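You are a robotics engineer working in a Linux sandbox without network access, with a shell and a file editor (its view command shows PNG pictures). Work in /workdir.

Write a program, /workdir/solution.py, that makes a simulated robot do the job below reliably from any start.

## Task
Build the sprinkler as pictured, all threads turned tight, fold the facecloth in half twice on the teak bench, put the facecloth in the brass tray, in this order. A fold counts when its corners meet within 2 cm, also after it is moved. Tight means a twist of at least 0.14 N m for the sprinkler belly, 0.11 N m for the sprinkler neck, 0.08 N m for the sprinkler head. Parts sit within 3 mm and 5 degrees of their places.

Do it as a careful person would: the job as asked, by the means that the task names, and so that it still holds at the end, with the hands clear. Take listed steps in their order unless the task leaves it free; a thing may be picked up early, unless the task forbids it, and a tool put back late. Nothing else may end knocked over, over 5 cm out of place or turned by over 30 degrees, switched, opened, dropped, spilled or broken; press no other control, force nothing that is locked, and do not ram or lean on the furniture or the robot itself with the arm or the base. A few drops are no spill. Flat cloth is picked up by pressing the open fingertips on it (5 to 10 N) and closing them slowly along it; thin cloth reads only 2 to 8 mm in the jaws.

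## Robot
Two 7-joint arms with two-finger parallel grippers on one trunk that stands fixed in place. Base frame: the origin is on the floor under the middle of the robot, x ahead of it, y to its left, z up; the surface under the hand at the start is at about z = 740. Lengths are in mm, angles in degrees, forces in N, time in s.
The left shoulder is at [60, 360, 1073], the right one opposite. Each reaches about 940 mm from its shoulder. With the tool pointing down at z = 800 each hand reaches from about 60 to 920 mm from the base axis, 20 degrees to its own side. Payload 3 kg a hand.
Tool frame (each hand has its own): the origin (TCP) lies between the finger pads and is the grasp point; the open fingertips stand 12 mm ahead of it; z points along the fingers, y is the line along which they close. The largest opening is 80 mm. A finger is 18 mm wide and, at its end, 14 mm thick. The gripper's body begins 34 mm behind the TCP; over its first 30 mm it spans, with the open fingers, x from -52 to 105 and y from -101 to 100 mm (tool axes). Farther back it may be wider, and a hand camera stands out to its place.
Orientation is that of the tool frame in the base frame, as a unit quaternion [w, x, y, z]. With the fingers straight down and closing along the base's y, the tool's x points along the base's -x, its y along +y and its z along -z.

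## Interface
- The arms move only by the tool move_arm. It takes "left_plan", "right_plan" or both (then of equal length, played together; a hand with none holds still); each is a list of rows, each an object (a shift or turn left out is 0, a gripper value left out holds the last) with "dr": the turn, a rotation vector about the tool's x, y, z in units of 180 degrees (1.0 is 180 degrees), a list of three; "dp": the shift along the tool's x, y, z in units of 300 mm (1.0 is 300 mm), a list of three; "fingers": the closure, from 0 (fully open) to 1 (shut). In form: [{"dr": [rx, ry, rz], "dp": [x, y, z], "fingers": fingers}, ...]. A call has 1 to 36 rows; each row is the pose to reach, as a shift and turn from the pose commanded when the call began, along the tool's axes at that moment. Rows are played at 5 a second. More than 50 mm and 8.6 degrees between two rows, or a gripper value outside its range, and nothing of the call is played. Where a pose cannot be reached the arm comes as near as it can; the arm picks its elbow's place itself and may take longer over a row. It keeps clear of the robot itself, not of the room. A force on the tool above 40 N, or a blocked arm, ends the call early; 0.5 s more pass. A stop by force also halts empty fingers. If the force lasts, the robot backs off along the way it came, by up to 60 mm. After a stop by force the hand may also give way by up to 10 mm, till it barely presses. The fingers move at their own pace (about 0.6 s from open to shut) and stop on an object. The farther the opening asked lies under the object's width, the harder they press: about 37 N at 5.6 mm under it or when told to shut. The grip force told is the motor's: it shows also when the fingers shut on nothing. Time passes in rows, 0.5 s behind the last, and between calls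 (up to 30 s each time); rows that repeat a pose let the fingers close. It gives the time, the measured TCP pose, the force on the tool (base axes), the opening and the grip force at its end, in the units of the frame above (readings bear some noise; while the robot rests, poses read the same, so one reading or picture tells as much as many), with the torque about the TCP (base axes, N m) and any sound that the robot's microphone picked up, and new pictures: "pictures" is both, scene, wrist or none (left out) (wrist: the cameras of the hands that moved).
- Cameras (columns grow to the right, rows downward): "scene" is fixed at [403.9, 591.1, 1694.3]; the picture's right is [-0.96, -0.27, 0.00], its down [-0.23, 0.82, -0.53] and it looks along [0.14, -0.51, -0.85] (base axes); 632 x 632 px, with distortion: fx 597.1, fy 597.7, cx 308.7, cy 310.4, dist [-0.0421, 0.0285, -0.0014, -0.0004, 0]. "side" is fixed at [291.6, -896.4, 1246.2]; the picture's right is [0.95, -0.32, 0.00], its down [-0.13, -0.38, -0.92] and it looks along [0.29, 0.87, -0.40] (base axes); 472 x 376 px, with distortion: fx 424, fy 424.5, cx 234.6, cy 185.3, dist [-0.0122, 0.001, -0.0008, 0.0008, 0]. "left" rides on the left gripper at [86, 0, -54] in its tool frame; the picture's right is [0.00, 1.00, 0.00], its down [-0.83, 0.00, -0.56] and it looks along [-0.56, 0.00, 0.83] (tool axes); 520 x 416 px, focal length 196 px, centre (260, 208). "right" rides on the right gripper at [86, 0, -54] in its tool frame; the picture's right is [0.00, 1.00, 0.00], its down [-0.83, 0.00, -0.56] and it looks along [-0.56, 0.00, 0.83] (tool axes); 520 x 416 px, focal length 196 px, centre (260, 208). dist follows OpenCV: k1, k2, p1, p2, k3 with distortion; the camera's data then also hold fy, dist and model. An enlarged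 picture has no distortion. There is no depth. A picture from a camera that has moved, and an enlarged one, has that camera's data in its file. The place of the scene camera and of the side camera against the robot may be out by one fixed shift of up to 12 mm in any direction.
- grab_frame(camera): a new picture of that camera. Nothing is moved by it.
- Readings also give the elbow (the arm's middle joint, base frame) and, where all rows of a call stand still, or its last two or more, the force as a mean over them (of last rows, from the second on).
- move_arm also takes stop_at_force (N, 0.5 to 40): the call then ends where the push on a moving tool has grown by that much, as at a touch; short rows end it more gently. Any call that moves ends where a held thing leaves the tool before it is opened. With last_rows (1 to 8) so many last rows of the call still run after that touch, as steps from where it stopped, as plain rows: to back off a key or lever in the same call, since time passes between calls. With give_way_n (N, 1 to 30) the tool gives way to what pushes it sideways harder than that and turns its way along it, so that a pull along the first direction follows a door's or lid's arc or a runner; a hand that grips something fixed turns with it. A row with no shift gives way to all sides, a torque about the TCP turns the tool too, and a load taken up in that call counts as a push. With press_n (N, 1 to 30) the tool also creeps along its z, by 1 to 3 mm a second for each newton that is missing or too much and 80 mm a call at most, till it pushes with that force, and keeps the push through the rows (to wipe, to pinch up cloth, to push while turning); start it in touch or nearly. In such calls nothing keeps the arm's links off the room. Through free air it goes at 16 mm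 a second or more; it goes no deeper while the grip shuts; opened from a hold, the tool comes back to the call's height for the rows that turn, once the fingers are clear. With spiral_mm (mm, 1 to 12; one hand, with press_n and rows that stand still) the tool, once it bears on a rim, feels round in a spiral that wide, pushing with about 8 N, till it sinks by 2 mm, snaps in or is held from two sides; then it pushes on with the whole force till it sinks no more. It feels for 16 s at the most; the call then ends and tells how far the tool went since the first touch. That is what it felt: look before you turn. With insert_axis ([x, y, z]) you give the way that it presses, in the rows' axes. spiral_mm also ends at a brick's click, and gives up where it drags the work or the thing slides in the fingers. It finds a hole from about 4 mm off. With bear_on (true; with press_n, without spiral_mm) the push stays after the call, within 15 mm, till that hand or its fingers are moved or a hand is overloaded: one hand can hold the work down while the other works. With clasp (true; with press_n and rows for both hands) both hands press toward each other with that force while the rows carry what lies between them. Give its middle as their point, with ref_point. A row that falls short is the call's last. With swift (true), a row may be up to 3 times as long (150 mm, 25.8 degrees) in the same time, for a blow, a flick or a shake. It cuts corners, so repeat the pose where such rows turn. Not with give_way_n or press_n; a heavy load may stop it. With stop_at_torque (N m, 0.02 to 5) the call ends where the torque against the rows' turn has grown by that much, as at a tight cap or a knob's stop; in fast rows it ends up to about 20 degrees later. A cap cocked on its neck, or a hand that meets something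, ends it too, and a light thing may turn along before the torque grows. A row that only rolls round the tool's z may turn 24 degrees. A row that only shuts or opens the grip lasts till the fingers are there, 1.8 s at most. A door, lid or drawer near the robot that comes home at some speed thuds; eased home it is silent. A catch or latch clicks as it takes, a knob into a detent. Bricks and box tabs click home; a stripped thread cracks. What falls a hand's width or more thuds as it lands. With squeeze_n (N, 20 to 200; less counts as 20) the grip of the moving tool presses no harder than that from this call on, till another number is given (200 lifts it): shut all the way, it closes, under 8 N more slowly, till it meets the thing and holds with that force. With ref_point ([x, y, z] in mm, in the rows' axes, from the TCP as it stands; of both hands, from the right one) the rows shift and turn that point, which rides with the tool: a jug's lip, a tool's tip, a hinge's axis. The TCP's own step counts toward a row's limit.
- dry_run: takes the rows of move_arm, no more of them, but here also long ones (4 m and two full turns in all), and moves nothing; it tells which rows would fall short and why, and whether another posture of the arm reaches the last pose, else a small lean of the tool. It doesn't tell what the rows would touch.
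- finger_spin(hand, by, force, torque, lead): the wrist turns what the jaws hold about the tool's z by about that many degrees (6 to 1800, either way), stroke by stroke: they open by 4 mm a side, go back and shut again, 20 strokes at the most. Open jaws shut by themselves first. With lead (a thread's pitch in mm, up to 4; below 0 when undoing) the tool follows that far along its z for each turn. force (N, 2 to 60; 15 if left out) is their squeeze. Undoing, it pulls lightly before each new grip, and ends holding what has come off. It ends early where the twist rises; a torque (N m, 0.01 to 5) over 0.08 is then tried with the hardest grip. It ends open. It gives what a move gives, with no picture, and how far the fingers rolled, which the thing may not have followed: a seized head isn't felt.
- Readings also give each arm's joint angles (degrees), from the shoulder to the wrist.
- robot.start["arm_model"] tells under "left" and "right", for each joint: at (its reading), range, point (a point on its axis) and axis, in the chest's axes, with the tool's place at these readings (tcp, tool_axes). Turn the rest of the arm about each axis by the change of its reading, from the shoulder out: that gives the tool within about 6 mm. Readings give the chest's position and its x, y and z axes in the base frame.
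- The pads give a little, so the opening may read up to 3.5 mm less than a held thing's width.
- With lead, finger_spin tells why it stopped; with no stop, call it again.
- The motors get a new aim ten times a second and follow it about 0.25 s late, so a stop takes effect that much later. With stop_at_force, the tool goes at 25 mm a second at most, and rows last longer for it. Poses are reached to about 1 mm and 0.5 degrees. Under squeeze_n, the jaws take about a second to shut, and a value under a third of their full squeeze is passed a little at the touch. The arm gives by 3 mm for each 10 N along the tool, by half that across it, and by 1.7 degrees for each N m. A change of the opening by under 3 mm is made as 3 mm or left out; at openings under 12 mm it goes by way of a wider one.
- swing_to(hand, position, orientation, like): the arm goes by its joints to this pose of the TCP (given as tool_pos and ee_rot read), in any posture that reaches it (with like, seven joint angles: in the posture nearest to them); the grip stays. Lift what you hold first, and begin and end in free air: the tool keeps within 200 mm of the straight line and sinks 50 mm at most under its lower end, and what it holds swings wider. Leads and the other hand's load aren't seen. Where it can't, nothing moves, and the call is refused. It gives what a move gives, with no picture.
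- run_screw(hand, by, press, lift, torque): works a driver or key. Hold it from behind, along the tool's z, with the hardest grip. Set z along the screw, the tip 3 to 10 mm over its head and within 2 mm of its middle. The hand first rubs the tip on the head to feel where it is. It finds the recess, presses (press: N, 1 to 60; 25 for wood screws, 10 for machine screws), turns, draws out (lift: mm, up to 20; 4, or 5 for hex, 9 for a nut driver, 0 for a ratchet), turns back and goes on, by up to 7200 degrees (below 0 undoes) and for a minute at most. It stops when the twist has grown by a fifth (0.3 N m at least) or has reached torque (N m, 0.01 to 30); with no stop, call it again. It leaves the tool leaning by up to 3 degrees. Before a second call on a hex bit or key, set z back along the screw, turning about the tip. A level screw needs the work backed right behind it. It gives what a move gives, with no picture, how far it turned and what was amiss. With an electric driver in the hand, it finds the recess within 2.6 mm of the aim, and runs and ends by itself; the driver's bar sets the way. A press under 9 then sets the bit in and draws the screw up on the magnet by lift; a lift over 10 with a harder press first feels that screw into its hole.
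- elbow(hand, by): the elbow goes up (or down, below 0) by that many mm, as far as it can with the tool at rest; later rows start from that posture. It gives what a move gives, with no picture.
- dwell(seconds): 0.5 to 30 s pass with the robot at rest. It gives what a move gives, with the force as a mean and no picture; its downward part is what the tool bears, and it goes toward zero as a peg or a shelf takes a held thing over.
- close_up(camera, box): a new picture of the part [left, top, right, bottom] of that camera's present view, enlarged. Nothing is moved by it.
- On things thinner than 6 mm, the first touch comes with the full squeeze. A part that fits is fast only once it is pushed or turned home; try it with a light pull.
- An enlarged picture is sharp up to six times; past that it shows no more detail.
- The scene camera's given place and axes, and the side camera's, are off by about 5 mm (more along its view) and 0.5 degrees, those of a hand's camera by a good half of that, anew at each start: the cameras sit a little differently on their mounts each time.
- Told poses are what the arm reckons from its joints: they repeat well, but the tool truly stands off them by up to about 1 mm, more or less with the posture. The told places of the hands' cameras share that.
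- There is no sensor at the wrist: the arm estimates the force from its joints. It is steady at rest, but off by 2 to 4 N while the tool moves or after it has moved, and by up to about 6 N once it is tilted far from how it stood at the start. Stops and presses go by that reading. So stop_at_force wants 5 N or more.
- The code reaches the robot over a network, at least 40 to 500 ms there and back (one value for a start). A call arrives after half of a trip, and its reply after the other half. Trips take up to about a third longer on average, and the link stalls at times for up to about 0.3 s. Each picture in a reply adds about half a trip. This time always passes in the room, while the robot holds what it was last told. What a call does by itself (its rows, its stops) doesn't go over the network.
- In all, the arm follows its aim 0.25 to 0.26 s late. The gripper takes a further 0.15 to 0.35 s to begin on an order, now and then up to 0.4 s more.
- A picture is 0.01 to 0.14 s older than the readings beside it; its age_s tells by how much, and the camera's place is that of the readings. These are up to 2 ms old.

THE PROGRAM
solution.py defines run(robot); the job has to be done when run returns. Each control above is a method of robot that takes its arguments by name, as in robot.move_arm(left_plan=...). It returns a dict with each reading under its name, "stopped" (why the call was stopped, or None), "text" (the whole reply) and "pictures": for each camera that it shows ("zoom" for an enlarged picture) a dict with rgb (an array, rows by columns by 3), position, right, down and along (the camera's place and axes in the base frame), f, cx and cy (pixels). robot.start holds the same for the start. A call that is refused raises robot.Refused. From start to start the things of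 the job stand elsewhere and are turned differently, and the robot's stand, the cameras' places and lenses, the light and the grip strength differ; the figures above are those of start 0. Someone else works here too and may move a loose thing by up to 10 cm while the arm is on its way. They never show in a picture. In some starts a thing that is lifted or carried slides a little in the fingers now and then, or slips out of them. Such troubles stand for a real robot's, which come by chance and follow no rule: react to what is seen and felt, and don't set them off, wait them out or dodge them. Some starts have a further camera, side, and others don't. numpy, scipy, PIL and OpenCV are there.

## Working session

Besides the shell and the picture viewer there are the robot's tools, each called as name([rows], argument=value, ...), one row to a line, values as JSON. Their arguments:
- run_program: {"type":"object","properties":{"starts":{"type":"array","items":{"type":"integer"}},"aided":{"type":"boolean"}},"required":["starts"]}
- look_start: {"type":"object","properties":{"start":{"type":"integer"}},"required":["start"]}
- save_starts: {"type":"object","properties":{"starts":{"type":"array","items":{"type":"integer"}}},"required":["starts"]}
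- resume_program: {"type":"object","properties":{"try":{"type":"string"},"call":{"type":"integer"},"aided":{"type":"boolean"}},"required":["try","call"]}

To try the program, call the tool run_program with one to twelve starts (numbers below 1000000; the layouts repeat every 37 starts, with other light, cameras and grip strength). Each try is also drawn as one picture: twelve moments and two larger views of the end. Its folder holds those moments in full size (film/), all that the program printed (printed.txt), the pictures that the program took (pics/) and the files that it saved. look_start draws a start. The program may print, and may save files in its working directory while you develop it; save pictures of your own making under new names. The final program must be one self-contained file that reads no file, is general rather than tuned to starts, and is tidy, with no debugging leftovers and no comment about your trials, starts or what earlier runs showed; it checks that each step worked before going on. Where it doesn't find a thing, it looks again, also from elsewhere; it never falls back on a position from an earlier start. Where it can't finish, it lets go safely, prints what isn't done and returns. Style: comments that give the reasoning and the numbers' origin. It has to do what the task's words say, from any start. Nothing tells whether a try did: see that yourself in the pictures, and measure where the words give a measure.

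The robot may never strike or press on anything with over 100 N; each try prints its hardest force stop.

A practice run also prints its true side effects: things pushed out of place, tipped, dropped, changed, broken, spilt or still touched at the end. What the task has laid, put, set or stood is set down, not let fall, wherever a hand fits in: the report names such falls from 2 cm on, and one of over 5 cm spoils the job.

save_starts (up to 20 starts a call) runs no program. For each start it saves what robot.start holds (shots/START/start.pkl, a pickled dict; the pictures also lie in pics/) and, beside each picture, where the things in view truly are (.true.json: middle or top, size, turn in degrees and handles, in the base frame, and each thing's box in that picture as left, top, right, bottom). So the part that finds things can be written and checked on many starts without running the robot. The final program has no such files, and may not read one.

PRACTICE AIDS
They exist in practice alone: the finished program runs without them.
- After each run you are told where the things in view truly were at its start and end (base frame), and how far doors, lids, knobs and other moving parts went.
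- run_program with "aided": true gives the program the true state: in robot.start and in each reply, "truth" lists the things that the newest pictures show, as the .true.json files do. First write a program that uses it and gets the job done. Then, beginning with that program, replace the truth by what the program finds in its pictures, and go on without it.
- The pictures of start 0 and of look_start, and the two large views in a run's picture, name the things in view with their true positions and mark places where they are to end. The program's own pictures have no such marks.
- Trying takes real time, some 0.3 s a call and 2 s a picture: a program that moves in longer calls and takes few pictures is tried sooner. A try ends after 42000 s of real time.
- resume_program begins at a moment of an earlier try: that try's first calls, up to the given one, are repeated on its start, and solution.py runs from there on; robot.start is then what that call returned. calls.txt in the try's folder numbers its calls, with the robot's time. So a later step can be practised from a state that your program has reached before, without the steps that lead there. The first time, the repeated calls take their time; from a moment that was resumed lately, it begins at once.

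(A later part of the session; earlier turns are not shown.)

run_program(starts=[28,5,10,11,23,35,25,3,24,34,4,16], aided=true)

```text
start 28: the program ran to its end; ended at 223 s after 110 calls; force stops 0; side effects: face towel is still touched; picture: runs/034_start28/film.png
truly, at the start (base frame, mm): sprinkler foot middle [608.0, 149.0, 769.0], turned -88.0 degrees; sieve thimble middle [441.0, 326.0, 752.0], turned 93.0 degrees; petal collar middle [500.0, 202.0, 755.0], turned 129.0 degrees; sprinkler belly middle [706.0, 241.0, 776.0], turned -84.0 degrees; sprinkler neck middle [602.0, 255.0, 761.0], turned 78.0 degrees; sprinkler head middle [527.0, 62.0, 753.0], turned 100.0 degrees; facecloth middle [663.0, -466.0, 762.0], its own corners [[642.0, -361.0, 770.0], [731.0, -375.0, 743.0], [721.0, -416.0, 749.0], [546.0, -491.0, 748.0]], 26% lying open; teak bench top [783.0, 78.0, 740.0], turned -90.0 degrees; towel tray top [603.0, -103.0, 744.0], turned -104.0 degrees; sprinkler board middle [586.0, 211.0, 745.0], turned -88.0 degrees; brass tray middle [603.0, -103.0, 749.0], turned -104.0 degrees; sprinkler leaflet middle [904.0, 132.0, 873.0], turned -94.0 degrees
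truly, at the end (base frame, mm): sprinkler foot middle [608.0, 149.0, 769.0], turned -88.0 degrees; sieve thimble middle [441.0, 326.0, 752.0], turned 93.0 degrees; petal collar middle [500.0, 202.0, 755.0], turned 129.0 degrees; sprinkler belly middle [706.0, 241.0, 776.0], turned -84.0 degrees; sprinkler neck middle [602.0, 255.0, 761.0], turned 78.0 degrees; sprinkler head middle [527.0, 62.0, 753.0], turned 100.0 degrees; facecloth middle [666.0, -279.0, 912.0], its own corners [[490.0, -200.0, 1045.0], [498.0, -201.0, 774.0], [862.0, -330.0, 810.0], [811.0, -346.0, 1043.0]], 21% lying open; teak bench top [783.0, 78.0, 740.0], turned -90.0 degrees; towel tray top [603.0, -103.0, 744.0], turned -104.0 degrees; brass tray middle [603.0, -103.0, 749.0], turned -104.0 degrees
Facecloth: it lies too near the tray's rim
Facecloth: stopped in row 3 (right hand): the held thing left the tool; the commanded pose is now the measured one
Facecloth: a pose was out of reach

start 5: the program ran to its end; ended at 268 s after 133 calls; force stops 0; side effects: none; picture: runs/034_start5/film.png
truly, at the start (base frame, mm): sprinkler foot middle [505.0, 362.0, 769.0], turned -36.0 degrees; sieve thimble middle [390.0, 397.0, 762.0], turned -58.0 degrees; petal collar middle [365.0, 320.0, 755.0], turned 34.0 degrees; sprinkler belly middle [569.0, 269.0, 776.0], turned 14.0 degrees; sprinkler neck middle [384.0, 253.0, 761.0], turned 13.0 degrees; sprinkler head middle [302.0, 299.0, 763.0], turned -170.0 degrees; facecloth middle [597.0, -373.0, 760.0], its own corners [[558.0, -281.0, 775.0], [651.0, -269.0, 743.0], [641.0, -330.0, 765.0], [481.0, -411.0, 747.0]], 30% lying open; teak bench top [633.0, 178.0, 740.0], turned -90.0 degrees; towel tray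 top [452.0, 57.0, 744.0], turned -87.0 degrees; sprinkler leaflet middle [764.0, 133.0, 873.0], turned -81.0 degrees; sprinkler board middle [438.0, 307.0, 745.0], turned -90.0 degrees; brass tray middle [452.0, 57.0, 749.0], turned -87.0 degrees
truly, at the end (base frame, mm): sprinkler foot middle [505.0, 362.0, 769.0], turned -36.0 degrees; sieve thimble middle [390.0, 397.0, 762.0], turned -58.0 degrees; petal collar middle [365.0, 320.0, 755.0], turned 34.0 degrees; sprinkler belly middle [569.0, 269.0, 776.0], turned 14.0 degrees; sprinkler neck middle [384.0, 253.0, 761.0], turned 13.0 degrees; sprinkler head middle [302.0, 299.0, 763.0], turned -170.0 degrees; facecloth middle [443.0, -223.0, 755.0], its own corners [[429.0, -131.0, 774.0], [445.0, -158.0, 771.0], [386.0, -136.0, 743.0], [392.0, -121.0, 743.0]], 24% lying open; teak bench top [633.0, 178.0, 740.0], turned -90.0 degrees; towel tray top [452.0, 57.0, 744.0], turned -87.0 degrees; brass tray middle [452.0, 57.0, 749.0], turned -87.0 degrees; sprinkler board middle [438.0, 307.0, 745.0], turned -90.0 degrees; sprinkler leaflet middle [764.0, 133.0, 873.0], turned -81.0 degrees
Facecloth: the cloth was not where it had been laid
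Facecloth: the corner was not where it had been
Facecloth: the corner was not where it had been

start 10: the program ran to its end; ended at 440 s after 183 calls; force stops 0; side effects: none; picture: runs/034_start10/film.png
truly, at the start (base frame, mm): sprinkler foot middle [508.0, 195.0, 769.0], turned -90.0 degrees; sieve thimble middle [374.0, 358.0, 762.0], turned 14.0 degrees; petal collar middle [423.0, 178.0, 755.0], turned 12.0 degrees; sprinkler belly middle [605.0, 258.0, 776.0], turned 52.0 degrees; sprinkler neck middle [510.0, 294.0, 761.0], turned -36.0 degrees; sprinkler head middle [374.0, 280.0, 763.0], turned -147.0 degrees; facecloth middle [660.0, -343.0, 761.0], its own corners [[595.0, -261.0, 769.0], [679.0, -233.0, 743.0], [692.0, -277.0, 746.0], [563.0, -405.0, 745.0]], 27% lying open; teak bench top [683.0, 128.0, 740.0], turned -90.0 degrees; towel tray top [525.0, -38.0, 744.0], turned -89.0 degrees; sprinkler board middle [488.0, 257.0, 745.0], turned -90.0 degrees; brass tray middle [525.0, -38.0, 749.0], turned -89.0 degrees; sprinkler leaflet middle [797.0, 40.0, 873.0], turned -95.0 degrees
truly, at the end (base frame, mm): sprinkler foot middle [508.0, 195.0, 769.0], turned -90.0 degrees; sieve thimble middle [374.0, 358.0, 762.0], turned 14.0 degrees; petal collar middle [423.0, 178.0, 755.0], turned 12.0 degrees; sprinkler belly middle [605.0, 258.0, 776.0], turned 52.0 degrees; sprinkler neck middle [510.0, 294.0, 761.0], turned -36.0 degrees; sprinkler head middle [374.0, 280.0, 763.0], turned -147.0 degrees; facecloth middle [562.0, -53.0, 764.0], its own corners [[484.0, -123.0, 748.0], [479.0, -112.0, 751.0], [600.0, -75.0, 757.0], [417.0, 7.0, 748.0]], 30% lying open; teak bench top [683.0, 128.0, 740.0],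 turned -90.0 degrees; towel tray top [525.0, -38.0, 744.0], turned -89.0 degrees; brass tray middle [525.0, -38.0, 749.0], turned -89.0 degrees; sprinkler board middle [488.0, 257.0, 745.0], turned -90.0 degrees; sprinkler leaflet middle [800.0, 45.0, 873.0], turned -95.0 degrees
Facecloth: the pinch missed it
Facecloth: its edge did not come to lie straight

start 11: the program ran to its end; ended at 468 s after 217 calls; force stops 0; side effects: none; picture: runs/034_start11/film.png
truly, at the start (base frame, mm): sprinkler foot middle [416.0, 247.0, 769.0], turned 89.0 degrees; sieve thimble middle [275.0, 377.0, 749.0], turned 77.0 degrees; petal collar middle [345.0, 300.0, 755.0], turned 78.0 degrees; sprinkler belly middle [560.0, 372.0, 776.0], turned 62.0 degrees; sprinkler neck middle [486.0, 349.0, 761.0], turned 49.0 degrees; sprinkler head middle [248.0, 256.0, 753.0], turned -29.0 degrees; facecloth middle [504.0, -325.0, 761.0], its own corners [[499.0, -218.0, 770.0], [587.0, -252.0, 743.0], [562.0, -296.0, 749.0], [380.0, -331.0, 747.0]], 26% lying open; teak bench top [633.0, 178.0, 740.0], turned -90.0 degrees; towel tray top [452.0, -3.0, 744.0], turned -86.0 degrees; sprinkler board middle [438.0, 307.0, 745.0], turned -90.0 degrees; sprinkler leaflet middle [791.0, 184.0, 873.0], turned -91.0 degrees; brass tray middle [452.0, -3.0, 749.0], turned -86.0 degrees
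truly, at the end (base frame, mm): sprinkler foot middle [416.0, 247.0, 769.0], turned 89.0 degrees; sieve thimble middle [275.0, 377.0, 749.0], turned 77.0 degrees; petal collar middle [345.0, 300.0, 755.0], turned 78.0 degrees; sprinkler belly middle [560.0, 372.0, 776.0], turned 62.0 degrees; sprinkler neck middle [486.0, 349.0, 761.0], turned 49.0 degrees; sprinkler head middle [248.0, 256.0, 753.0], turned -29.0 degrees; facecloth middle [454.0, -1.0, 760.0], its own corners [[437.0, 51.0, 780.0], [412.0, 57.0, 787.0], [374.0, 61.0, 747.0], [377.0, 33.0, 747.0]], 23% lying open; teak bench top [633.0, 178.0, 740.0], turned -90.0 degrees; towel tray top [452.0, -3.0, 744.0], turned -86.0 degrees; brass tray middle [452.0, -3.0, 749.0], turned -86.0 degrees; sprinkler board middle [438.0, 307.0, 745.0], turned -90.0 degrees; sprinkler leaflet middle [791.0, 184.0, 873.0], turned -91.0 degrees
Facecloth: the pinch missed a layer

start 23: the program ran to its end; ended at 222 s after 113 calls; force stops 0; side effects: none; picture: runs/034_start23/film.png
truly, at the start (base frame, mm): sprinkler foot middle [429.0, 280.0, 769.0], turned 86.0 degrees; sieve thimble middle [283.0, 267.0, 749.0], turned -78.0 degrees; petal collar middle [375.0, 349.0, 755.0], turned -92.0 degrees; sprinkler belly middle [530.0, 311.0, 776.0], turned -92.0 degrees; sprinkler neck middle [407.0, 398.0, 761.0], turned -53.0 degrees; sprinkler head middle [310.0, 507.0, 753.0], turned -9.0 degrees; facecloth middle [564.0, -273.0, 761.0], its own corners [[520.0, -177.0, 775.0], [616.0, -169.0, 743.0], [592.0, -229.0, 766.0], [452.0, -315.0, 747.0]], 29% lying open; teak bench top [633.0, 228.0, 740.0], turned -90.0 degrees; towel tray top [411.0, 95.0, 744.0], turned -89.0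 degrees; sprinkler board middle [445.0, 356.0, 745.0], turned -89.0 degrees; brass tray middle [411.0, 95.0, 749.0], turned -89.0 degrees; sprinkler leaflet middle [757.0, 225.0, 873.0], turned -90.0 degrees
truly, at the end (base frame, mm): sprinkler foot middle [429.0, 280.0, 769.0], turned 86.0 degrees; sieve thimble middle [283.0, 267.0, 749.0], turned -78.0 degrees; petal collar middle [375.0, 349.0, 755.0], turned -92.0 degrees; sprinkler belly middle [530.0, 311.0, 776.0], turned -92.0 degrees; sprinkler neck middle [407.0, 398.0, 761.0], turned -53.0 degrees; sprinkler head middle [310.0, 507.0, 753.0], turned -9.0 degrees; facecloth middle [395.0, 97.0, 759.0], its own corners [[275.0, 148.0, 747.0], [288.0, 138.0, 753.0], [392.0, 155.0, 747.0], [318.0, 154.0, 747.0]], 26% lying open; teak bench top [633.0, 228.0, 740.0], turned -90.0 degrees; towel tray top [411.0, 95.0, 744.0], turned -89.0 degrees; brass tray middle [411.0, 95.0, 749.0], turned -89.0 degrees; sprinkler board middle [445.0, 356.0, 745.0], turned -89.0 degrees; sprinkler leaflet middle [757.0, 225.0, 873.0], turned -90.0 degrees

start 35: the program ran to its end; ended at 281 s after 122 calls; force stops 0; side effects: none; picture: runs/034_start35/film.png
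truly, at the start (base frame, mm): sprinkler foot middle [517.0, 328.0, 769.0], turned 78.0 degrees; sieve thimble middle [376.0, 404.0, 749.0], turned -92.0 degrees; petal collar middle [401.0, 474.0, 751.0], turned 124.0 degrees; sprinkler belly middle [641.0, 440.0, 776.0], turned 64.0 degrees; sprinkler neck middle [656.0, 350.0, 761.0], turned 32.0 degrees; sprinkler head middle [542.0, 511.0, 753.0], turned -156.0 degrees; facecloth middle [706.0, -310.0, 762.0], its own corners [[689.0, -210.0, 770.0], [774.0, -217.0, 743.0], [768.0, -267.0, 745.0], [584.0, -333.0, 749.0]], 27% lying open; teak bench top [733.0, 228.0, 740.0], turned -90.0 degrees; towel tray top [529.0, 85.0, 744.0], turned -83.0 degrees; sprinkler board middle [538.0, 357.0, 745.0], turned -90.0 degrees; brass tray middle [529.0, 85.0, 749.0], turned -83.0 degrees; sprinkler leaflet middle [846.0, 201.0, 873.0], turned -85.0 degrees
truly, at the end (base frame, mm): sprinkler foot middle [517.0, 328.0, 769.0], turned 78.0 degrees; sieve thimble middle [376.0, 404.0, 749.0], turned -92.0 degrees; petal collar middle [401.0, 474.0, 751.0], turned 124.0 degrees; sprinkler belly middle [641.0, 440.0, 776.0], turned 64.0 degrees; sprinkler neck middle [656.0, 350.0, 761.0], turned 32.0 degrees; sprinkler head middle [542.0, 511.0, 753.0], turned -156.0 degrees; facecloth middle [536.0, 49.0, 759.0], its own corners [[419.0, 109.0, 753.0], [477.0, 156.0, 753.0], [440.0, -42.0, 759.0], [440.0, -45.0, 764.0]], 33% lying open; teak bench top [733.0, 228.0, 740.0], turned -90.0 degrees; towel tray top [529.0, 85.0, 744.0], turned -83.0 degrees; brass tray middle [529.0, 85.0, 749.0], turned -83.0 degrees; sprinkler board middle [538.0, 357.0, 745.0], turned -90.0 degrees; sprinkler leaflet middle [846.0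, 201.0, 873.0], turned -85.0 degrees

start 25: the program ran to its end; ended at 279 s after 137 calls; force stops 0; side effects: none; picture: runs/034_start25/film.png
truly, at the start (base frame, mm): sprinkler foot middle [484.0, 198.0, 769.0], turned -126.0 degrees; sieve thimble middle [329.0, 326.0, 762.0], turned -64.0 degrees; petal collar middle [319.0, 159.0, 755.0], turned 60.0 degrees; sprinkler belly middle [508.0, 325.0, 786.0], turned -86.0 degrees; sprinkler neck middle [432.0, 328.0, 761.0], turned -98.0 degrees; sprinkler head middle [343.0, 236.0, 763.0], turned -142.0 degrees; facecloth middle [603.0, -352.0, 760.0], its own corners [[580.0, -253.0, 772.0], [670.0, -261.0, 743.0], [661.0, -296.0, 749.0], [484.0, -370.0, 751.0]], 28% lying open; teak bench top [633.0, 128.0, 740.0], turned -90.0 degrees; towel tray top [448.0, -40.0, 744.0], turned -74.0 degrees; sprinkler leaflet middle [780.0, 196.0, 873.0], turned -76.0 degrees; sprinkler board middle [412.0, 263.0, 745.0], turned -86.0 degrees; brass tray middle [448.0, -40.0, 749.0], turned -74.0 degrees
truly, at the end (base frame, mm): sprinkler foot middle [484.0, 198.0, 769.0], turned -126.0 degrees; sieve thimble middle [329.0, 326.0, 762.0], turned -64.0 degrees; petal collar middle [319.0, 159.0, 755.0], turned 60.0 degrees; sprinkler belly middle [508.0, 325.0, 786.0], turned -86.0 degrees; sprinkler neck middle [432.0, 328.0, 761.0], turned -98.0 degrees; sprinkler head middle [343.0, 236.0, 763.0], turned -142.0 degrees; facecloth middle [448.0, -32.0, 758.0], its own corners [[330.0, 1.0, 747.0], [344.0, -5.0, 754.0], [376.0, 24.0, 747.0], [363.0, 14.0, 750.0]], 26% lying open; teak bench top [633.0, 128.0, 740.0], turned -90.0 degrees; towel tray top [448.0, -40.0, 744.0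], turned -74.0 degrees; brass tray middle [448.0, -40.0, 749.0], turned -74.0 degrees; sprinkler board middle [412.0, 263.0, 745.0], turned -86.0 degrees; sprinkler leaflet middle [780.0, 196.0, 873.0], turned -76.0 degrees
Facecloth: the pinch missed it
Facecloth: the pinch missed it

start 3: the program ran to its end; ended at 189 s after 90 calls; force stops 0; side effects: face towel is still touched; picture: runs/034_start3/film.png
truly, at the start (base frame, mm): sprinkler foot middle [574.0, 222.0, 769.0], turned 83.0 degrees; sieve thimble middle [436.0, 353.0, 762.0], turned -24.0 degrees; petal collar middle [395.0, 175.0, 751.0], turned -55.0 degrees; sprinkler belly middle [660.0, 301.0, 776.0], turned -102.0 degrees; sprinkler neck middle [514.0, 320.0, 761.0], turned -154.0 degrees; sprinkler head middle [405.0, 266.0, 763.0], turned -143.0 degrees; facecloth middle [720.0, -393.0, 761.0], its own corners [[650.0, -307.0, 765.0], [737.0, -280.0, 743.0], [749.0, -327.0, 748.0], [624.0, -464.0, 745.0]], 27% lying open; teak bench top [733.0, 128.0, 740.0], turned -90.0 degrees; towel tray top [544.0, -35.0, 744.0], turned -72.0 degrees; sprinkler board middle [550.0, 270.0, 745.0], turned -89.0 degrees; brass tray middle [544.0, -35.0, 749.0], turned -72.0 degrees; sprinkler leaflet middle [862.0, 198.0, 873.0], turned -86.0 degrees
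truly, at the end (base frame, mm): sprinkler foot middle [574.0, 222.0, 769.0], turned 83.0 degrees; sieve thimble middle [436.0, 353.0, 762.0], turned -24.0 degrees; petal collar middle [395.0, 175.0, 751.0], turned -55.0 degrees; sprinkler belly middle [660.0, 301.0, 776.0], turned -102.0 degrees; sprinkler neck middle [514.0, 320.0, 761.0], turned -154.0 degrees; sprinkler head middle [405.0, 266.0, 763.0], turned -143.0 degrees; facecloth middle [537.0, -356.0, 1148.0], its own corners [[607.0, -401.0, 1112.0], [472.0, -331.0, 971.0], [583.0, -358.0, 1012.0], [532.0, -312.0, 1206.0]], 14% lying open; teak bench top [733.0, 128.0, 740.0], turned -90.0 degrees; towel tray top [544.0, -35.0, 744.0], turned -72.0 degrees; brass tray middle [544.0, -35.0, 749.0], turned -72.0 degrees; sprinkler board middle [550.0, 270.0, 745.0], turned -89.0 degrees
Facecloth: it lies too near the tray's rim
Facecloth: the pinch missed it
Facecloth: it did not hang by one corner

start 24: the program ran to its end; ended at 257 s after 126 calls; force stops 0; side effects: none; picture: runs/034_start24/film.png
truly, at the start (base frame, mm): sprinkler foot middle [603.0, 161.0, 769.0], turned -86.0 degrees; sieve thimble middle [473.0, 315.0, 762.0], turned 81.0 degrees; petal collar middle [520.0, 194.0, 755.0], turned -91.0 degrees; sprinkler belly middle [699.0, 233.0, 776.0], turned 47.0 degrees; sprinkler neck middle [575.0, 251.0, 761.0], turned 111.0 degrees; sprinkler head middle [452.0, 208.0, 763.0], turned 163.0 degrees; facecloth middle [718.0, -418.0, 760.0], its own corners [[652.0, -339.0, 772.0], [733.0, -302.0, 743.0], [764.0, -351.0, 743.0], [622.0, -501.0, 749.0]], 29% lying open; teak bench top [783.0, 78.0, 740.0], turned -90.0 degrees; towel tray top [585.0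, -97.0, 744.0], turned -110.0 degrees; sprinkler board middle [579.0, 222.0, 745.0], turned -86.0 degrees; sprinkler leaflet middle [929.0, 87.0, 873.0], turned -89.0 degrees; brass tray middle [585.0, -97.0, 749.0], turned -110.0 degrees
truly, at the end (base frame, mm): sprinkler foot middle [603.0, 161.0, 769.0], turned -86.0 degrees; sieve thimble middle [473.0, 315.0, 762.0], turned 81.0 degrees; petal collar middle [520.0, 194.0, 755.0], turned -91.0 degrees; sprinkler belly middle [699.0, 233.0, 776.0], turned 47.0 degrees; sprinkler neck middle [575.0, 251.0, 761.0], turned 111.0 degrees; sprinkler head middle [452.0, 208.0, 763.0], turned 163.0 degrees; facecloth middle [571.0, -154.0, 758.0], its own corners [[532.0, -9.0, 773.0], [558.0, -29.0, 766.0], [472.0, -236.0, 743.0], [462.0, -228.0, 744.0]], 34% lying open; teak bench top [783.0, 78.0, 740.0], turned -90.0 degrees; towel tray top [585.0, -97.0, 744.0], turned -110.0 degrees; brass tray middle [585.0, -97.0, 749.0], turned -110.0 degrees; sprinkler board middle [579.0, 222.0, 745.0], turned -86.0 degrees; sprinkler leaflet middle [929.0, 87.0, 873.0], turned -89.0 degrees

start 34: the program ran to its end; ended at 141 s after 85 calls; force stops 0; side effects: none; picture: runs/034_start34/film.png
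truly, at the start (base frame, mm): sprinkler foot middle [470.0, 163.0, 769.0], turned -2.0 degrees; sieve thimble middle [416.0, 244.0, 762.0], turned -71.0 degrees; petal collar middle [442.0, 318.0, 754.0], turned 23.0 degrees; sprinkler belly middle [590.0, 237.0, 776.0], turned 0.0 degrees; sprinkler neck middle [493.0, 244.0, 761.0], turned -150.0 degrees; sprinkler head middle [575.0, 334.0, 752.0], turned -1.0 degrees; facecloth middle [683.0, -428.0, 761.0], its own corners [[614.0, -324.0, 756.0], [735.0, -326.0, 743.0], [727.0, -366.0, 748.0], [571.0, -472.0, 752.0]], 27% lying open; teak bench top [683.0, 78.0, 740.0], turned -90.0 degrees; towel tray top [500.0, -78.0, 744.0], turned -110.0 degrees; sprinkler leaflet middle [797.0, 102.0, 873.0], turned -90.0 degrees; sprinkler board middle [496.0, 206.0, 745.0], turned -89.0 degrees; brass tray middle [500.0, -78.0, 749.0], turned -110.0 degrees
truly, at the end (base frame, mm): sprinkler foot middle [470.0, 163.0, 769.0], turned -2.0 degrees; sieve thimble middle [416.0, 244.0, 762.0], turned -71.0 degrees; petal collar middle [442.0, 318.0, 754.0], turned 23.0 degrees; sprinkler belly middle [590.0, 237.0, 776.0], turned 0.0 degrees; sprinkler neck middle [493.0, 244.0, 761.0], turned -150.0 degrees; sprinkler head middle [575.0, 334.0, 752.0], turned -1.0 degrees; facecloth middle [633.0, -417.0, 762.0], its own corners [[621.0, -490.0, 743.0], [649.0, -360.0, 806.0], [678.0, -321.0, 743.0], [643.0, -546.0, 743.0]], 27% lying open; teak bench top [683.0, 78.0, 740.0], turned -90.0 degrees; towel tray top [500.0, -78.0, 744.0], turned -110.0 degrees; brass tray middle [500.0, -78.0, 749.0], turned -110.0 degrees; sprinkler leaflet middle [797.0, 102.0, 873.0], turned -90.0 degrees; sprinkler board middle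 [496.0, 206.0, 745.0], turned -89.0 degrees
Facecloth: stopped in row 13 (right hand): the held thing left the tool; the commanded pose is now the measured one
Facecloth: the pinch missed it
Facecloth: no corner stood out to be caught

start 4: the program ran to its end; ended at 273 s after 124 calls; force stops 0; side effects: none; picture: runs/034_start4/film.png
truly, at the start (base frame, mm): sprinkler foot middle [492.0, 117.0, 769.0], turned -73.0 degrees; sieve thimble middle [352.0, 147.0, 752.0], turned -178.0 degrees; petal collar middle [316.0, 86.0, 745.0], turned -83.0 degrees; sprinkler belly middle [499.0, 199.0, 776.0], turned -107.0 degrees; sprinkler neck middle [566.0, 136.0, 761.0], turned 146.0 degrees; sprinkler head middle [383.0, 317.0, 755.0], turned 179.0 degrees; facecloth middle [583.0, -523.0, 760.0], its own corners [[561.0, -424.0, 773.0], [649.0, -425.0, 743.0], [645.0, -484.0, 747.0], [464.0, -555.0, 746.0]], 29% lying open; teak bench top [683.0, 28.0, 740.0], turned -90.0 degrees; towel tray top [462.0, -83.0, 744.0], turned -91.0 degrees; sprinkler board middle [509.0, 153.0, 745.0], turned -89.0 degrees; brass tray middle [462.0, -83.0, 749.0], turned -91.0 degrees; sprinkler leaflet middle [817.0, 83.0, 873.0], turned -84.0 degrees
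truly, at the end (base frame, mm): sprinkler foot middle [492.0, 117.0, 769.0], turned -73.0 degrees; sieve thimble middle [352.0, 147.0, 752.0], turned -178.0 degrees; petal collar middle [316.0, 86.0, 745.0], turned -83.0 degrees; sprinkler belly middle [499.0, 199.0, 776.0], turned -107.0 degrees; sprinkler neck middle [566.0, 136.0, 761.0], turned 146.0 degrees; sprinkler head middle [383.0, 317.0, 755.0], turned 179.0 degrees; facecloth middle [453.0, -74.0, 756.0], its own corners [[345.0, -11.0, 747.0], [360.0, -23.0, 756.0], [370.0, -16.0, 747.0], [373.0, -5.0, 751.0]], 28% lying open; teak bench top [683.0, 28.0, 740.0], turned -90.0 degrees; towel tray top [462.0, -83.0, 744.0], turned -91.0 degrees; brass tray middle [462.0, -83.0, 749.0], turned -91.0 degrees; sprinkler board middle [509.0, 153.0, 745.0], turned -89.0 degrees; sprinkler leaflet middle [817.0, 83.0, 873.0], turned -84.0 degrees
Facecloth: the pinch missed it

start 16: the program ran to its end; ended at 113 s after 52 calls; force stops 0; side effects: none; picture: runs/034_start16/film.png
truly, at the start (base frame, mm): sprinkler foot middle [445.0, 194.0, 769.0], turned -90.0 degrees; sieve thimble middle [354.0, 310.0, 762.0], turned -123.0 degrees; petal collar middle [349.0, 164.0, 755.0], turned -148.0 degrees; sprinkler belly middle [471.0, 320.0, 776.0], turned 66.0 degrees; sprinkler neck middle [515.0, 213.0, 765.0], turned -154.0 degrees; sprinkler head middle [278.0, 408.0, 753.0], turned 52.0 degrees; facecloth middle [566.0, -425.0, 760.0], its own corners [[510.0, -325.0, 763.0], [603.0, -316.0, 743.0], [597.0, -358.0, 751.0], [468.0, -459.0, 743.0]], 28% lying open; teak bench top [633.0, 128.0, 740.0], turned -90.0 degrees; towel tray top [457.0, -3.0, 744.0], turned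 -95.0 degrees; sprinkler leaflet middle [772.0, 159.0, 873.0], turned -100.0 degrees; brass tray middle [457.0, -3.0, 749.0], turned -95.0 degrees; sprinkler board middle [424.0, 256.0, 745.0], turned -90.0 degrees
truly, at the end (base frame, mm): sprinkler foot middle [445.0, 194.0, 769.0], turned -90.0 degrees; sieve thimble middle [354.0, 310.0, 762.0], turned -123.0 degrees; petal collar middle [349.0, 164.0, 755.0], turned -148.0 degrees; sprinkler belly middle [471.0, 320.0, 776.0], turned 66.0 degrees; sprinkler neck middle [515.0, 213.0, 765.0], turned -154.0 degrees; sprinkler head middle [278.0, 408.0, 753.0], turned 52.0 degrees; facecloth middle [532.0, -367.0, 755.0], its own corners [[594.0, -462.0, 743.0], [574.0, -362.0, 771.0], [509.0, -314.0, 743.0], [368.0, -379.0, 747.0]], 40% lying open; teak bench top [633.0, 128.0, 740.0], turned -90.0 degrees; towel tray top [457.0, -3.0, 744.0], turned -95.0 degrees; sprinkler leaflet middle [772.0, 159.0, 873.0], turned -100.0 degrees; sprinkler board middle [424.0, 256.0, 745.0], turned -90.0 degrees
Facecloth: the pinch missed it
Facecloth: no corner stood out to be caught
Facecloth: the corner was not where it had been
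```

```bash
cd /workdir && for s in 5 10 11 23 35 25 24 4; do echo "== $s $(grep ' V ' runs/034_start$s/log.txt | sed -E "s/.* V //; s/'//g" | cut -c1-150)"; grep -E "pinched|Facecloth|caught|  tail|T (hung|tail|piece|placed|lifted|down)|  piece" runs/034_start$s/log.txt | cut -c6-140 | tr -s ' ' | sed -E 's/ open [0-9.]+//; s/ 0\]/]/g' | head -42; done
```

```text
== 5 {across: 30, beyond: 69.0, height: 36, roll: 0} [68 48 10 3 16] {across: 40, roll: 0} [70 46 10 3 30]
#19 pinched right 15.7 w 6.2 8.1
#58 caught 2.8
#67 tail [0.13 4.7] [395.7 5.3] 395.6 0.07 -2.9 0.98 0.97
#67 T tail [[396 3 4] [396 201 4] [9 215 4] [-1 2 3]] e1 198 213 max 444 top 33
#72 pinched left 16.5 w 5.6 6.4
#76 pinched right 15.5 w 5.6 6.6
#78 T hung [[395 12 288] [395 13 50] [-1 31 47] [1 13 291]] e1 1 18 max 396 top 306
#82 tail [-0.38 20.9] [391.6 11.5] 392.1 -1.4 -1.4 0.99 0.96
#82 T tail [[392 119 116] [397 7 14] [-1 3 3] [-1 108 116]] e1 111 105 max 410 top 131
#88 piece [[-7 -9] [397 -9] [-15 124] [405 126]] 1 L [404 420] W [133 135]
#88 T piece [[389 -10 3] [397 5 10] [-1 3 3] [0 -10 3]] e1 17 13 max 398 top 20
#97 pinched right 18 w 10.9 28.1
#99 T placed [[75 -8 18] [100 11 22] [27 4 3] [29 -12 3]] e1 32 16 max 74 top 51
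#103 piece [[39 -18] [215 4] [21.4 123] [207 141]] 0.99 L [176 185.6] W [141 137]
#103 T piece [[98 -10 33] [119 11 31] [42 -1 3] [45 -17 3]] e1 29 16 max 79 top 58
#112 pinched right 29.1 w 28.3 1.1
#114 T lifted [[28 -5 34] [54 13 31] [-8 18 3] [-9 2 3]] e1 31 16 max 65 top 49
#117 T down [[59 260 34] [74 288 31] [16 263 3] [22 249 3]] e1 31 16 max 65 top 49
#121 PRINT Facecloth: the cloth was not where it had been laid
#127 PRINT Facecloth: the corner was not where it had been
#133 PRINT Facecloth: the corner was not where it had been
== 10 {across: 30, beyond: 34.0, height: 36, roll: 7} [50 22 10 3 16] {across: 40, roll: 12} [64 29 10 3 30]
#19 pinched right 16.8 w 0 32.6
#19 PRINT Facecloth: the pinch missed it
#30 pinched right 18 w 5.9 13.2
#60 caught 2.6
#68 tail [45.4 -6.9] [395.2 56.5] 355.6 4.3 1.3 0.98 0.58
#68 T tail [[399 5 5] [385 83 12] [2 183 8] [1 3 3]] e1 79 180 max 436 top 20
#68 PRINT Facecloth: its edge did not come to lie straight
#78 pinched right 15.7 w 5.9 5.7
#105 caught 2.6
#113 tail [15.6 -18.5] [410.3 19.1] 396.5 2.4 -0.57 0.97 0.98
#113 T tail [[4 196 13] [1 5 5] [398 2 3] [390 129 14]] e1 192 127 max 439 top 21
#118 pinched left 15.7 w 4.4 11.8
#122 pinched right 16 w 0 32.4
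#126 tail [11.8 -20.3] [398.7 9] 388 -1.7 4.3 0.95 0.98
#126 T tail [[3 185 15] [3 3 6] [390 3 3] [385 129 13]] e1 182 126 max 427 top 20
#131 pinched left 15.4 w 5.5 8.1
#135 pinched right 16.3 w 5.2 10.8
#137 T hung [[-2 38 51] [4 14 292] [389 14 286] [392 37 45]] e1 26 23 max 394 top 308
#141 tail [1.5 21.8] [399.6 24.6] 398 0.41 0.41 0.97 0.98
#141 T tail [[2 6 3] [8 106 117] [393 104 115] [399 4 5]] e1 100 100 max 404 top 134
#147 piece [[-1 -6] [399 -5] [-10 131] [409 132]] 1 L [400 419] W [137 137]
#147 T piece [[2 7 3] [10 -6 7] [393 -4 7] [399 4 3]] e1 14 10 max 397 top 20
#156 pinched right 17.9 w 11.1 42.3
#159 T placed [[18 6 3] [24 -8 8] [40 3 52] [38 9 26]] e1 15 6 max 22 top 52
#163 piece [[-9 -0] [203 -2] [-8 135.6] [199 142]] 1 L [212 207] W [135.6 144]
#163 T piece [[18 6 3] [24 -8 4] [-10 2 11] [-1 9 20]] e1 15 12 max 35 top 47
#172 pinched right 27.2 w 4.1 42.3
#174 T lifted [[1 10 3] [6 -3 7] [121 99 24] [146 17 210]] e1 13 85 max 154 top 240
#177 T down [[65 156 8] [60 146 11] [176 111 22] [11 20 7]] e1 11 188 max 188 top 62
#181 piece [[6 17] [187.1 -21] [65 180] [223 189]] 0.98 L [181.1 158] W [163 210]
#181 T piece [[65 156 8] [60 146 11] [181 109 17] [-2 26 8]] e1 12 201 max 201 top 59
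== 11 {across: 60, beyond: 57.0, height: 36, roll: 0} [56 42 10 3 16] {across: 40, roll: 0} [80 53 10 3 30]
#19 pinched right 16.8 w 5.5 5.9
#67 caught 2.7
#75 tail [14.7 -16.5] [408.4 0.64] 394 2.5 -3.5 0.98 0.99
#75 T tail [[395 2 5] [390 163 24] [-1 189 13] [-1 4 4]] e1 162 185 max 439 top 29
#80 pinched left 15.7 w 4.2 33.8
#84 pinched right 16.4 w 5.5 7.5
#86 T hung [[396 14 287] [389 35 47] [-1 47 51] [2 14 291]] e1 22 33 max 398 top 305
#90 tail [1.9 18.5] [393.9 26.7] 392.1 4.2 1.2 0.98 0.96
#90 T tail [[396 100 116] [395 6 12] [-1 3 3] [4 112 117]] e1 94 108 max 409 top 131
#96 piece [[-3 -9] [397 -11] [-7 128] [408 124]] 0.99 L [400 415] W [137 135]
#96 T piece [[391 -9 5] [396 5 8] [-1 3 3] [4 -7 13]] e1 15 11 max 397 top 21
#105 pinched right 20.4 w 23.6 0.7
#105 PRINT Facecloth: the pinch missed a layer
#120 pinched right 19.5 w 6.5 9.2
#153 caught 2.9
#161 tail [22.8 18.8] [411.4 57] 390.4 5.6 8.6 0.97 0.82
#161 T tail [[392 89 9] [395 6 6] [-1 0 3] [9 119 9]] e1 84 119 max 403 top 33
#166 pinched left 16.6 w 4.2 34.1
#170 pinched right 15.5 w 4.4 33.7
#172 T hung [[394 43 46] [388 14 289] [0 14 291] [-0 27 47]] e1 29 13 max 395 top 304
#176 tail [4.1 28.8] [399.6 24.6] 395.5 -0.61 -0.61 0.98 0.98
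#176 T tail [[397 2 3] [387 105 118] [-2 100 117] [-2 4 3]] e1 103 96 max 411 top 133
#182 piece [[-0 -5] [398 -11] [-11 127] [407.1 126]] 1 L [398 418.1] W [132 137]
#182 T piece [[398 3 3] [389 -11 3] [4 -4 4] [-2 4 3]] e1 16 9 max 399 top 21
#191 pinched right 18.9 w 8.9 17.1
#193 T placed [[94 16 27] [85 7 32] [25 -5 6] [21 5 3]] e1 13 11 max 74 top 60
#197 piece [[32 -11] [202 2] [23 135] [198 141]] 0.95 L [170 175] W [146 139]
#197 T piece [[96 10 27] [75 -3 32] [32 -6 3] [28 7 3]] e1 25 14 max 68 top 57
#206 pinched right 27.9 w 21.3 32.6
#208 T lifted [[130 22 205] [106 8 192] [110 7 142] [109 21 130]] e1 28 14 max 28 top 205
#211 T down [[64 20 68] [37 9 56] [36 8 8] [37 29 6]] e1 29 21 max 31 top 73
#215 piece [[7 -5] [177 -4] [4 144] [180 138]] 0.96 L [170 176] W [149 142]
#215 T piece [[72 17 40] [48 9 47] [10 2 7] [11 31 7]] e1 26 28 max 64 top 54
== 23 {across: 30, beyond: 57.0, height: 36, roll: 0} [56 42 10 3 16] {across: 40, roll: 0} [70 46 10 3 30]
#19 pinched right 17.1 w 4.3 21
#49 caught 2.9
#57 tail [13.6 -6.5] [410.5 6.3] 397.1 -1.2 -4.2 0.99 0.98
#57 T tail [[397 1 5] [388 158 17] [-3 181 10] [-1 0 3]] e1 157 181 max 438 top 23
#62 pinched left 16.2 w 4.6 21.2
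#66 pinched right 16.6 w 4.6 21.5
#68 T hung [[395 13 287] [390 27 48] [-1 44 48] [1 14 289]] e1 15 31 max 397 top 304
#72 tail [-1.3 22.8] [394.7 20] 396 2.6 -0.41 0.99 0.96
#72 T tail [[397 108 115] [395 6 10] [-1 -0 3] [1 105 114]] e1 101 105 max 412 top 131
#78 piece [[-8 -13] [400 -8] [-9 125] [407 126]] 0.99 L [408 416] W [138 134]
#78 T piece [[393 -8 4] [397 5 8] [-1 -0 3] [3 -9 13]] e1 13 10 max 398 top 21
#87 pinched right 19.4 w 11 21.4
#89 T placed [[80 1 23] [88 12 23] [30 5 3] [33 -7 7]] e1 13 13 max 58 top 51
#93 piece [[46 -16] [215 1.4] [32 134] [209 142]] 0.96 L [169 177] W [150 140.6]
#93 T piece [[86 -7 33] [105 12 33] [47 1 3] [50 -10 7]] e1 26 12 max 59 top 56
#102 pinched right 29 w 26.1 19.8
#104 T lifted [[101 9 198] [120 22 212] [110 20 129] [107 9 137]] e1 23 11 max 23 top 214
#107 T down [[26 11 57] [48 26 71] [61 17 5] [23 9 7]] e1 27 39 max 39 top 77
#111 piece [[-33 18] [157 -6] [-31 142] [169.8 132]] 0.99 L [190 200.8] W [124 138]
#111 T piece [[-51 17 7] [-38 27 13] [66 11 7] [-8 11 7]] e1 16 74 max 117 top 42
== 35 {across: 30, beyond: 69.0, height: 36, roll: 0} [68 48 10 3 16] {across: 40, roll: 12} [64 29 10 3 30]
#19 pinched right 16.4 w 2.4 36.8
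#58 caught 2.6
#66 tail [-6.7 -18.3] [387.4 -22] 394.1 -0.54 -0.54 0.99 0.98
#66 T tail [[397 3 4] [397 276 3] [11 269 -33] [-2 4 5]] e1 273 265 max 482 top 9
#71 pinched left 15.5 w 4.8 5.1
#75 pinched right 15.6 w 6 4.3
#77 T hung [[390 14 292] [385 32 53] [-8 37 48] [1 14 291]] e1 19 25 max 399 top 302
#81 tail [-1.7 8.6] [377.8 26.1] 379.9 5.6 8.6 0.99 0.82
#81 T tail [[400 103 120] [377 30 3] [-0 3 3] [8 120 116]] e1 77 117 max 413 top 130
#87 piece [[-7 -3] [400 -4] [-7 130] [401 119]] 1 L [407 408] W [133 123]
#87 T piece [[376 9 32] [378 28 3] [4 -1 3] [-5 0 9]] e1 19 9 max 384 top 32
#96 pinched right 21.2 w 8.2 34
#98 T placed [[76 13 68] [87 22 14] [25 -1 3] [22 -3 9]] e1 14 4 max 69 top 68
#102 piece [[27 -25] [209 -17] [26 132] [212 127]] 0.98 L [182 186] W [157 144]
#102 T piece [[59 -5 50] [92 -13 25] [25 -2 3] [22 -3 9]] e1 33 3 max 70 top 51
#111 pinched right 31 w 8.6 16.5
#113 T lifted [[128 24 235] [139 8 178] [-16 28 3] [-20 28 9]] e1 19 4 max 160 top 235
#116 T down [[21 25 62] [41 6 13] [-12 192 15] [-13 196 22]] e1 27 4 max 198 top 67
#120 piece [[-10 3] [139 -9] [-2 180] [179 181]] 0.88 L [149 181] W [177 190]
#120 T piece [[-17 38 13] [45 -3 13] [-12 190 19] [-12 193 24]] e1 75 3 max 204 top 57
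== 25 {across: 30, beyond: 34.0, height: 36, roll: 7} [50 22 10 3 16] {across: 40, roll: 0} [80 53 10 3 30]
#19 pinched right 16.8 w 0 27.7
#19 PRINT Facecloth: the pinch missed it
#29 pinched right 19.8 w 0 24.1
#29 PRINT Facecloth: the pinch missed it
#39 pinched right 16.3 w 4 34.9
#72 caught 2.6
#80 tail [12.4 -14.1] [408 4] 396 2.6 -0.38 0.99 0.98
#80 T tail [[397 3 4] [389 155 18] [0 186 9] [-1 2 3]] e1 152 184 max 437 top 19
#85 pinched left 16.4 w 4.3 5.9
#89 pinched right 16 w 4.3 34.9
#91 T hung [[393 14 289] [403 31 53] [17 8 16] [3 15 292]] e1 20 15 max 400 top 301
#95 tail [17.9 -20.9] [410.5 6.3] 393.5 0.96 0.96 0.98 0.9
#95 T tail [[388 123 119] [392 10 15] [-1 4 3] [-4 152 116]] e1 114 148 max 420 top 131
#101 piece [[1 5] [396 -9] [-3 142] [407 126]] 1 L [395 410] W [137 135]
#101 T piece [[388 -8 8] [394 7 11] [-1 5 3] [3 8 14]] e1 16 5 max 395 top 20
#110 pinched right 17.3 w 7.9 31.7
#113 T placed [[28 6 59] [35 20 33] [17 -7 3] [18 -3 11]] e1 15 4 max 32 top 60
#117 piece [[-10 2] [200 -8] [1 138] [199 134]] 0.99 L [210 198] W [136 142]
#117 T piece [[-15 4 6] [-2 15 24] [17 -7 3] [18 -3 8]] e1 17 4 max 35 top 39
#126 pinched right 23.7 w 20.5 33.5
#128 T lifted [[136 4 180] [141 16 197] [150 -4 192] [149 3 201]] e1 13 7 max 21 top 236
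#131 T down [[24 5 7] [35 14 16] [45 -4 15] [42 2 20]] e1 14 6 max 23 top 54
#135 piece [[7 -1] [204 -12] [6 135] [204 132]] 0.99 L [197 198] W [136 144]
#135 T piece [[0 -1 7] [12 9 14] [51 -10 7] [36 -4 10]] e1 15 16 max 51 top 38
== 24 {across: 30, beyond: 57.0, height: 36, roll: 0} [56 42 10 3 16] {across: 40, roll: 12} [64 29 10 3 30]
#19 pinched right 16.2 w 6.4 5.9
#61 caught 3.2
#70 tail [5.6 -2.1] [402.4 6] 396.8 1.2 -4.8 0.99 0.98
#70 T tail [[398 2 4] [388 198 3] [8 138 42] [-0 2 3]] e1 196 136 max 435 top 42
#75 pinched left 16 w 4.4 24.7
#79 pinched right 15.8 w 6 4.5
#81 T hung [[397 13 288] [394 36 50] [5 22 47] [1 14 290]] e1 23 9 max 396 top 304
#85 tail [1.8 31.3] [389.8 15.4] 388.3 0.66 3.7 0.97 0.94
#85 T tail [[390 113 115] [391 11 15] [-1 2 3] [-5 100 116]] e1 102 98 max 406 top 132
#91 piece [[-6 -9] [395 -6] [-12 124] [402 129]] 1 L [401 414] W [133 135]
#91 T piece [[388 -7 6] [393 8 10] [-1 2 3] [-2 -11 3]] e1 16 14 max 395 top 20
#100 pinched right 18.8 w 11.2 25.3
#102 T placed [[76 -3 17] [87 12 21] [26 3 3] [27 -11 4]] e1 18 14 max 64 top 50
#106 piece [[41 -19.3] [212 -0] [25 126] [203 140]] 0.97 L [171 178] W [145.3 140]
#106 T piece [[82 -10 35] [103 9 33] [42 -0 3] [43 -14 4]] e1 28 14 max 64 top 53
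#115 pinched right 29.4 w 9.6 25.1
#117 T lifted [[135 11 202] [138 23 177] [-11 23 3] [-14 10 4]] e1 13 13 max 153 top 215
#120 T down [[41 8 41] [46 22 20] [27 241 3] [14 236 4]] e1 15 13 max 233 top 53
#124 piece [[-8 1.6] [127 16] [42 185] [194 185]] 0.95 L [135 152] W [183.4 169]
#124 T piece [[7 7 33] [39 17 26] [27 241 3] [14 236 4]] e1 33 13 max 235 top 57
== 4 {across: 30, beyond: 34.0, height: 36, roll: 7} [50 22 10 3 16] {across: 40, roll: 0} [70 46 10 3 30]
#19 pinched right 16.1 w 0 31.3
#19 PRINT Facecloth: the pinch missed it
#29 pinched right 18.2 w 4.8 11.6
#59 caught 2.8
#67 tail [29.2 -7.4] [420.8 39.2] 394.4 0.79 -2.2 0.98 0.98
#67 T tail [[397 3 5] [396 88 10] [6 111 9] [-1 1 3]] e1 85 110 max 407 top 21
#72 pinched left 16.2 w 5.6 6.5
#76 pinched right 15.5 w 5.6 9.1
#78 T hung [[394 15 290] [391 25 47] [1 60 53] [-1 14 290]] e1 11 46 max 395 top 304
#82 tail [0.39 14.2] [395.1 16.7] 394.7 3.4 -2.6 0.98 0.98
#82 T tail [[395 112 118] [395 3 4] [-2 2 3] [2 115 114]] e1 109 113 max 412 top 132
#88 piece [[-0 -7] [397 -9] [-4.8 127] [403 124]] 1 L [397 407.8] W [134 133]
#88 T piece [[393 -7 5] [395 3 4] [-2 2 3] [3 -11 3]] e1 10 13 max 397 top 21
#97 pinched right 17.1 w 10.4 37.3
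#100 T placed [[43 3 44] [38 13 23] [14 3 3] [19 -9 7]] e1 11 13 max 30 top 62
#104 piece [[-9 -1] [200 -8] [-3 133] [200 135]] 1 L [209 203] W [134 143]
#104 T piece [[-10 -0 13] [3 11 26] [14 3 3] [19 -9 5]] e1 17 13 max 30 top 44
#113 pinched right 26.4 w 17.2 40.1
#115 T lifted [[134 1 193] [142 15 207] [151 7 197] [146 -3 209]] e1 16 11 max 18 top 238
#118 T down [[26 0 8] [31 14 24] [40 7 14] [35 -4 24]] e1 15 12 max 18 top 54
#122 piece [[-6] [192 -11] [-5 139] [195.7 133]] 0.98 L [198 200.7] W [139 144]
#122 T piece [[-15 3 7] [0 14 16] [10 7 7] [13 -4 11]] e1 19 11 max 29 top 35
```

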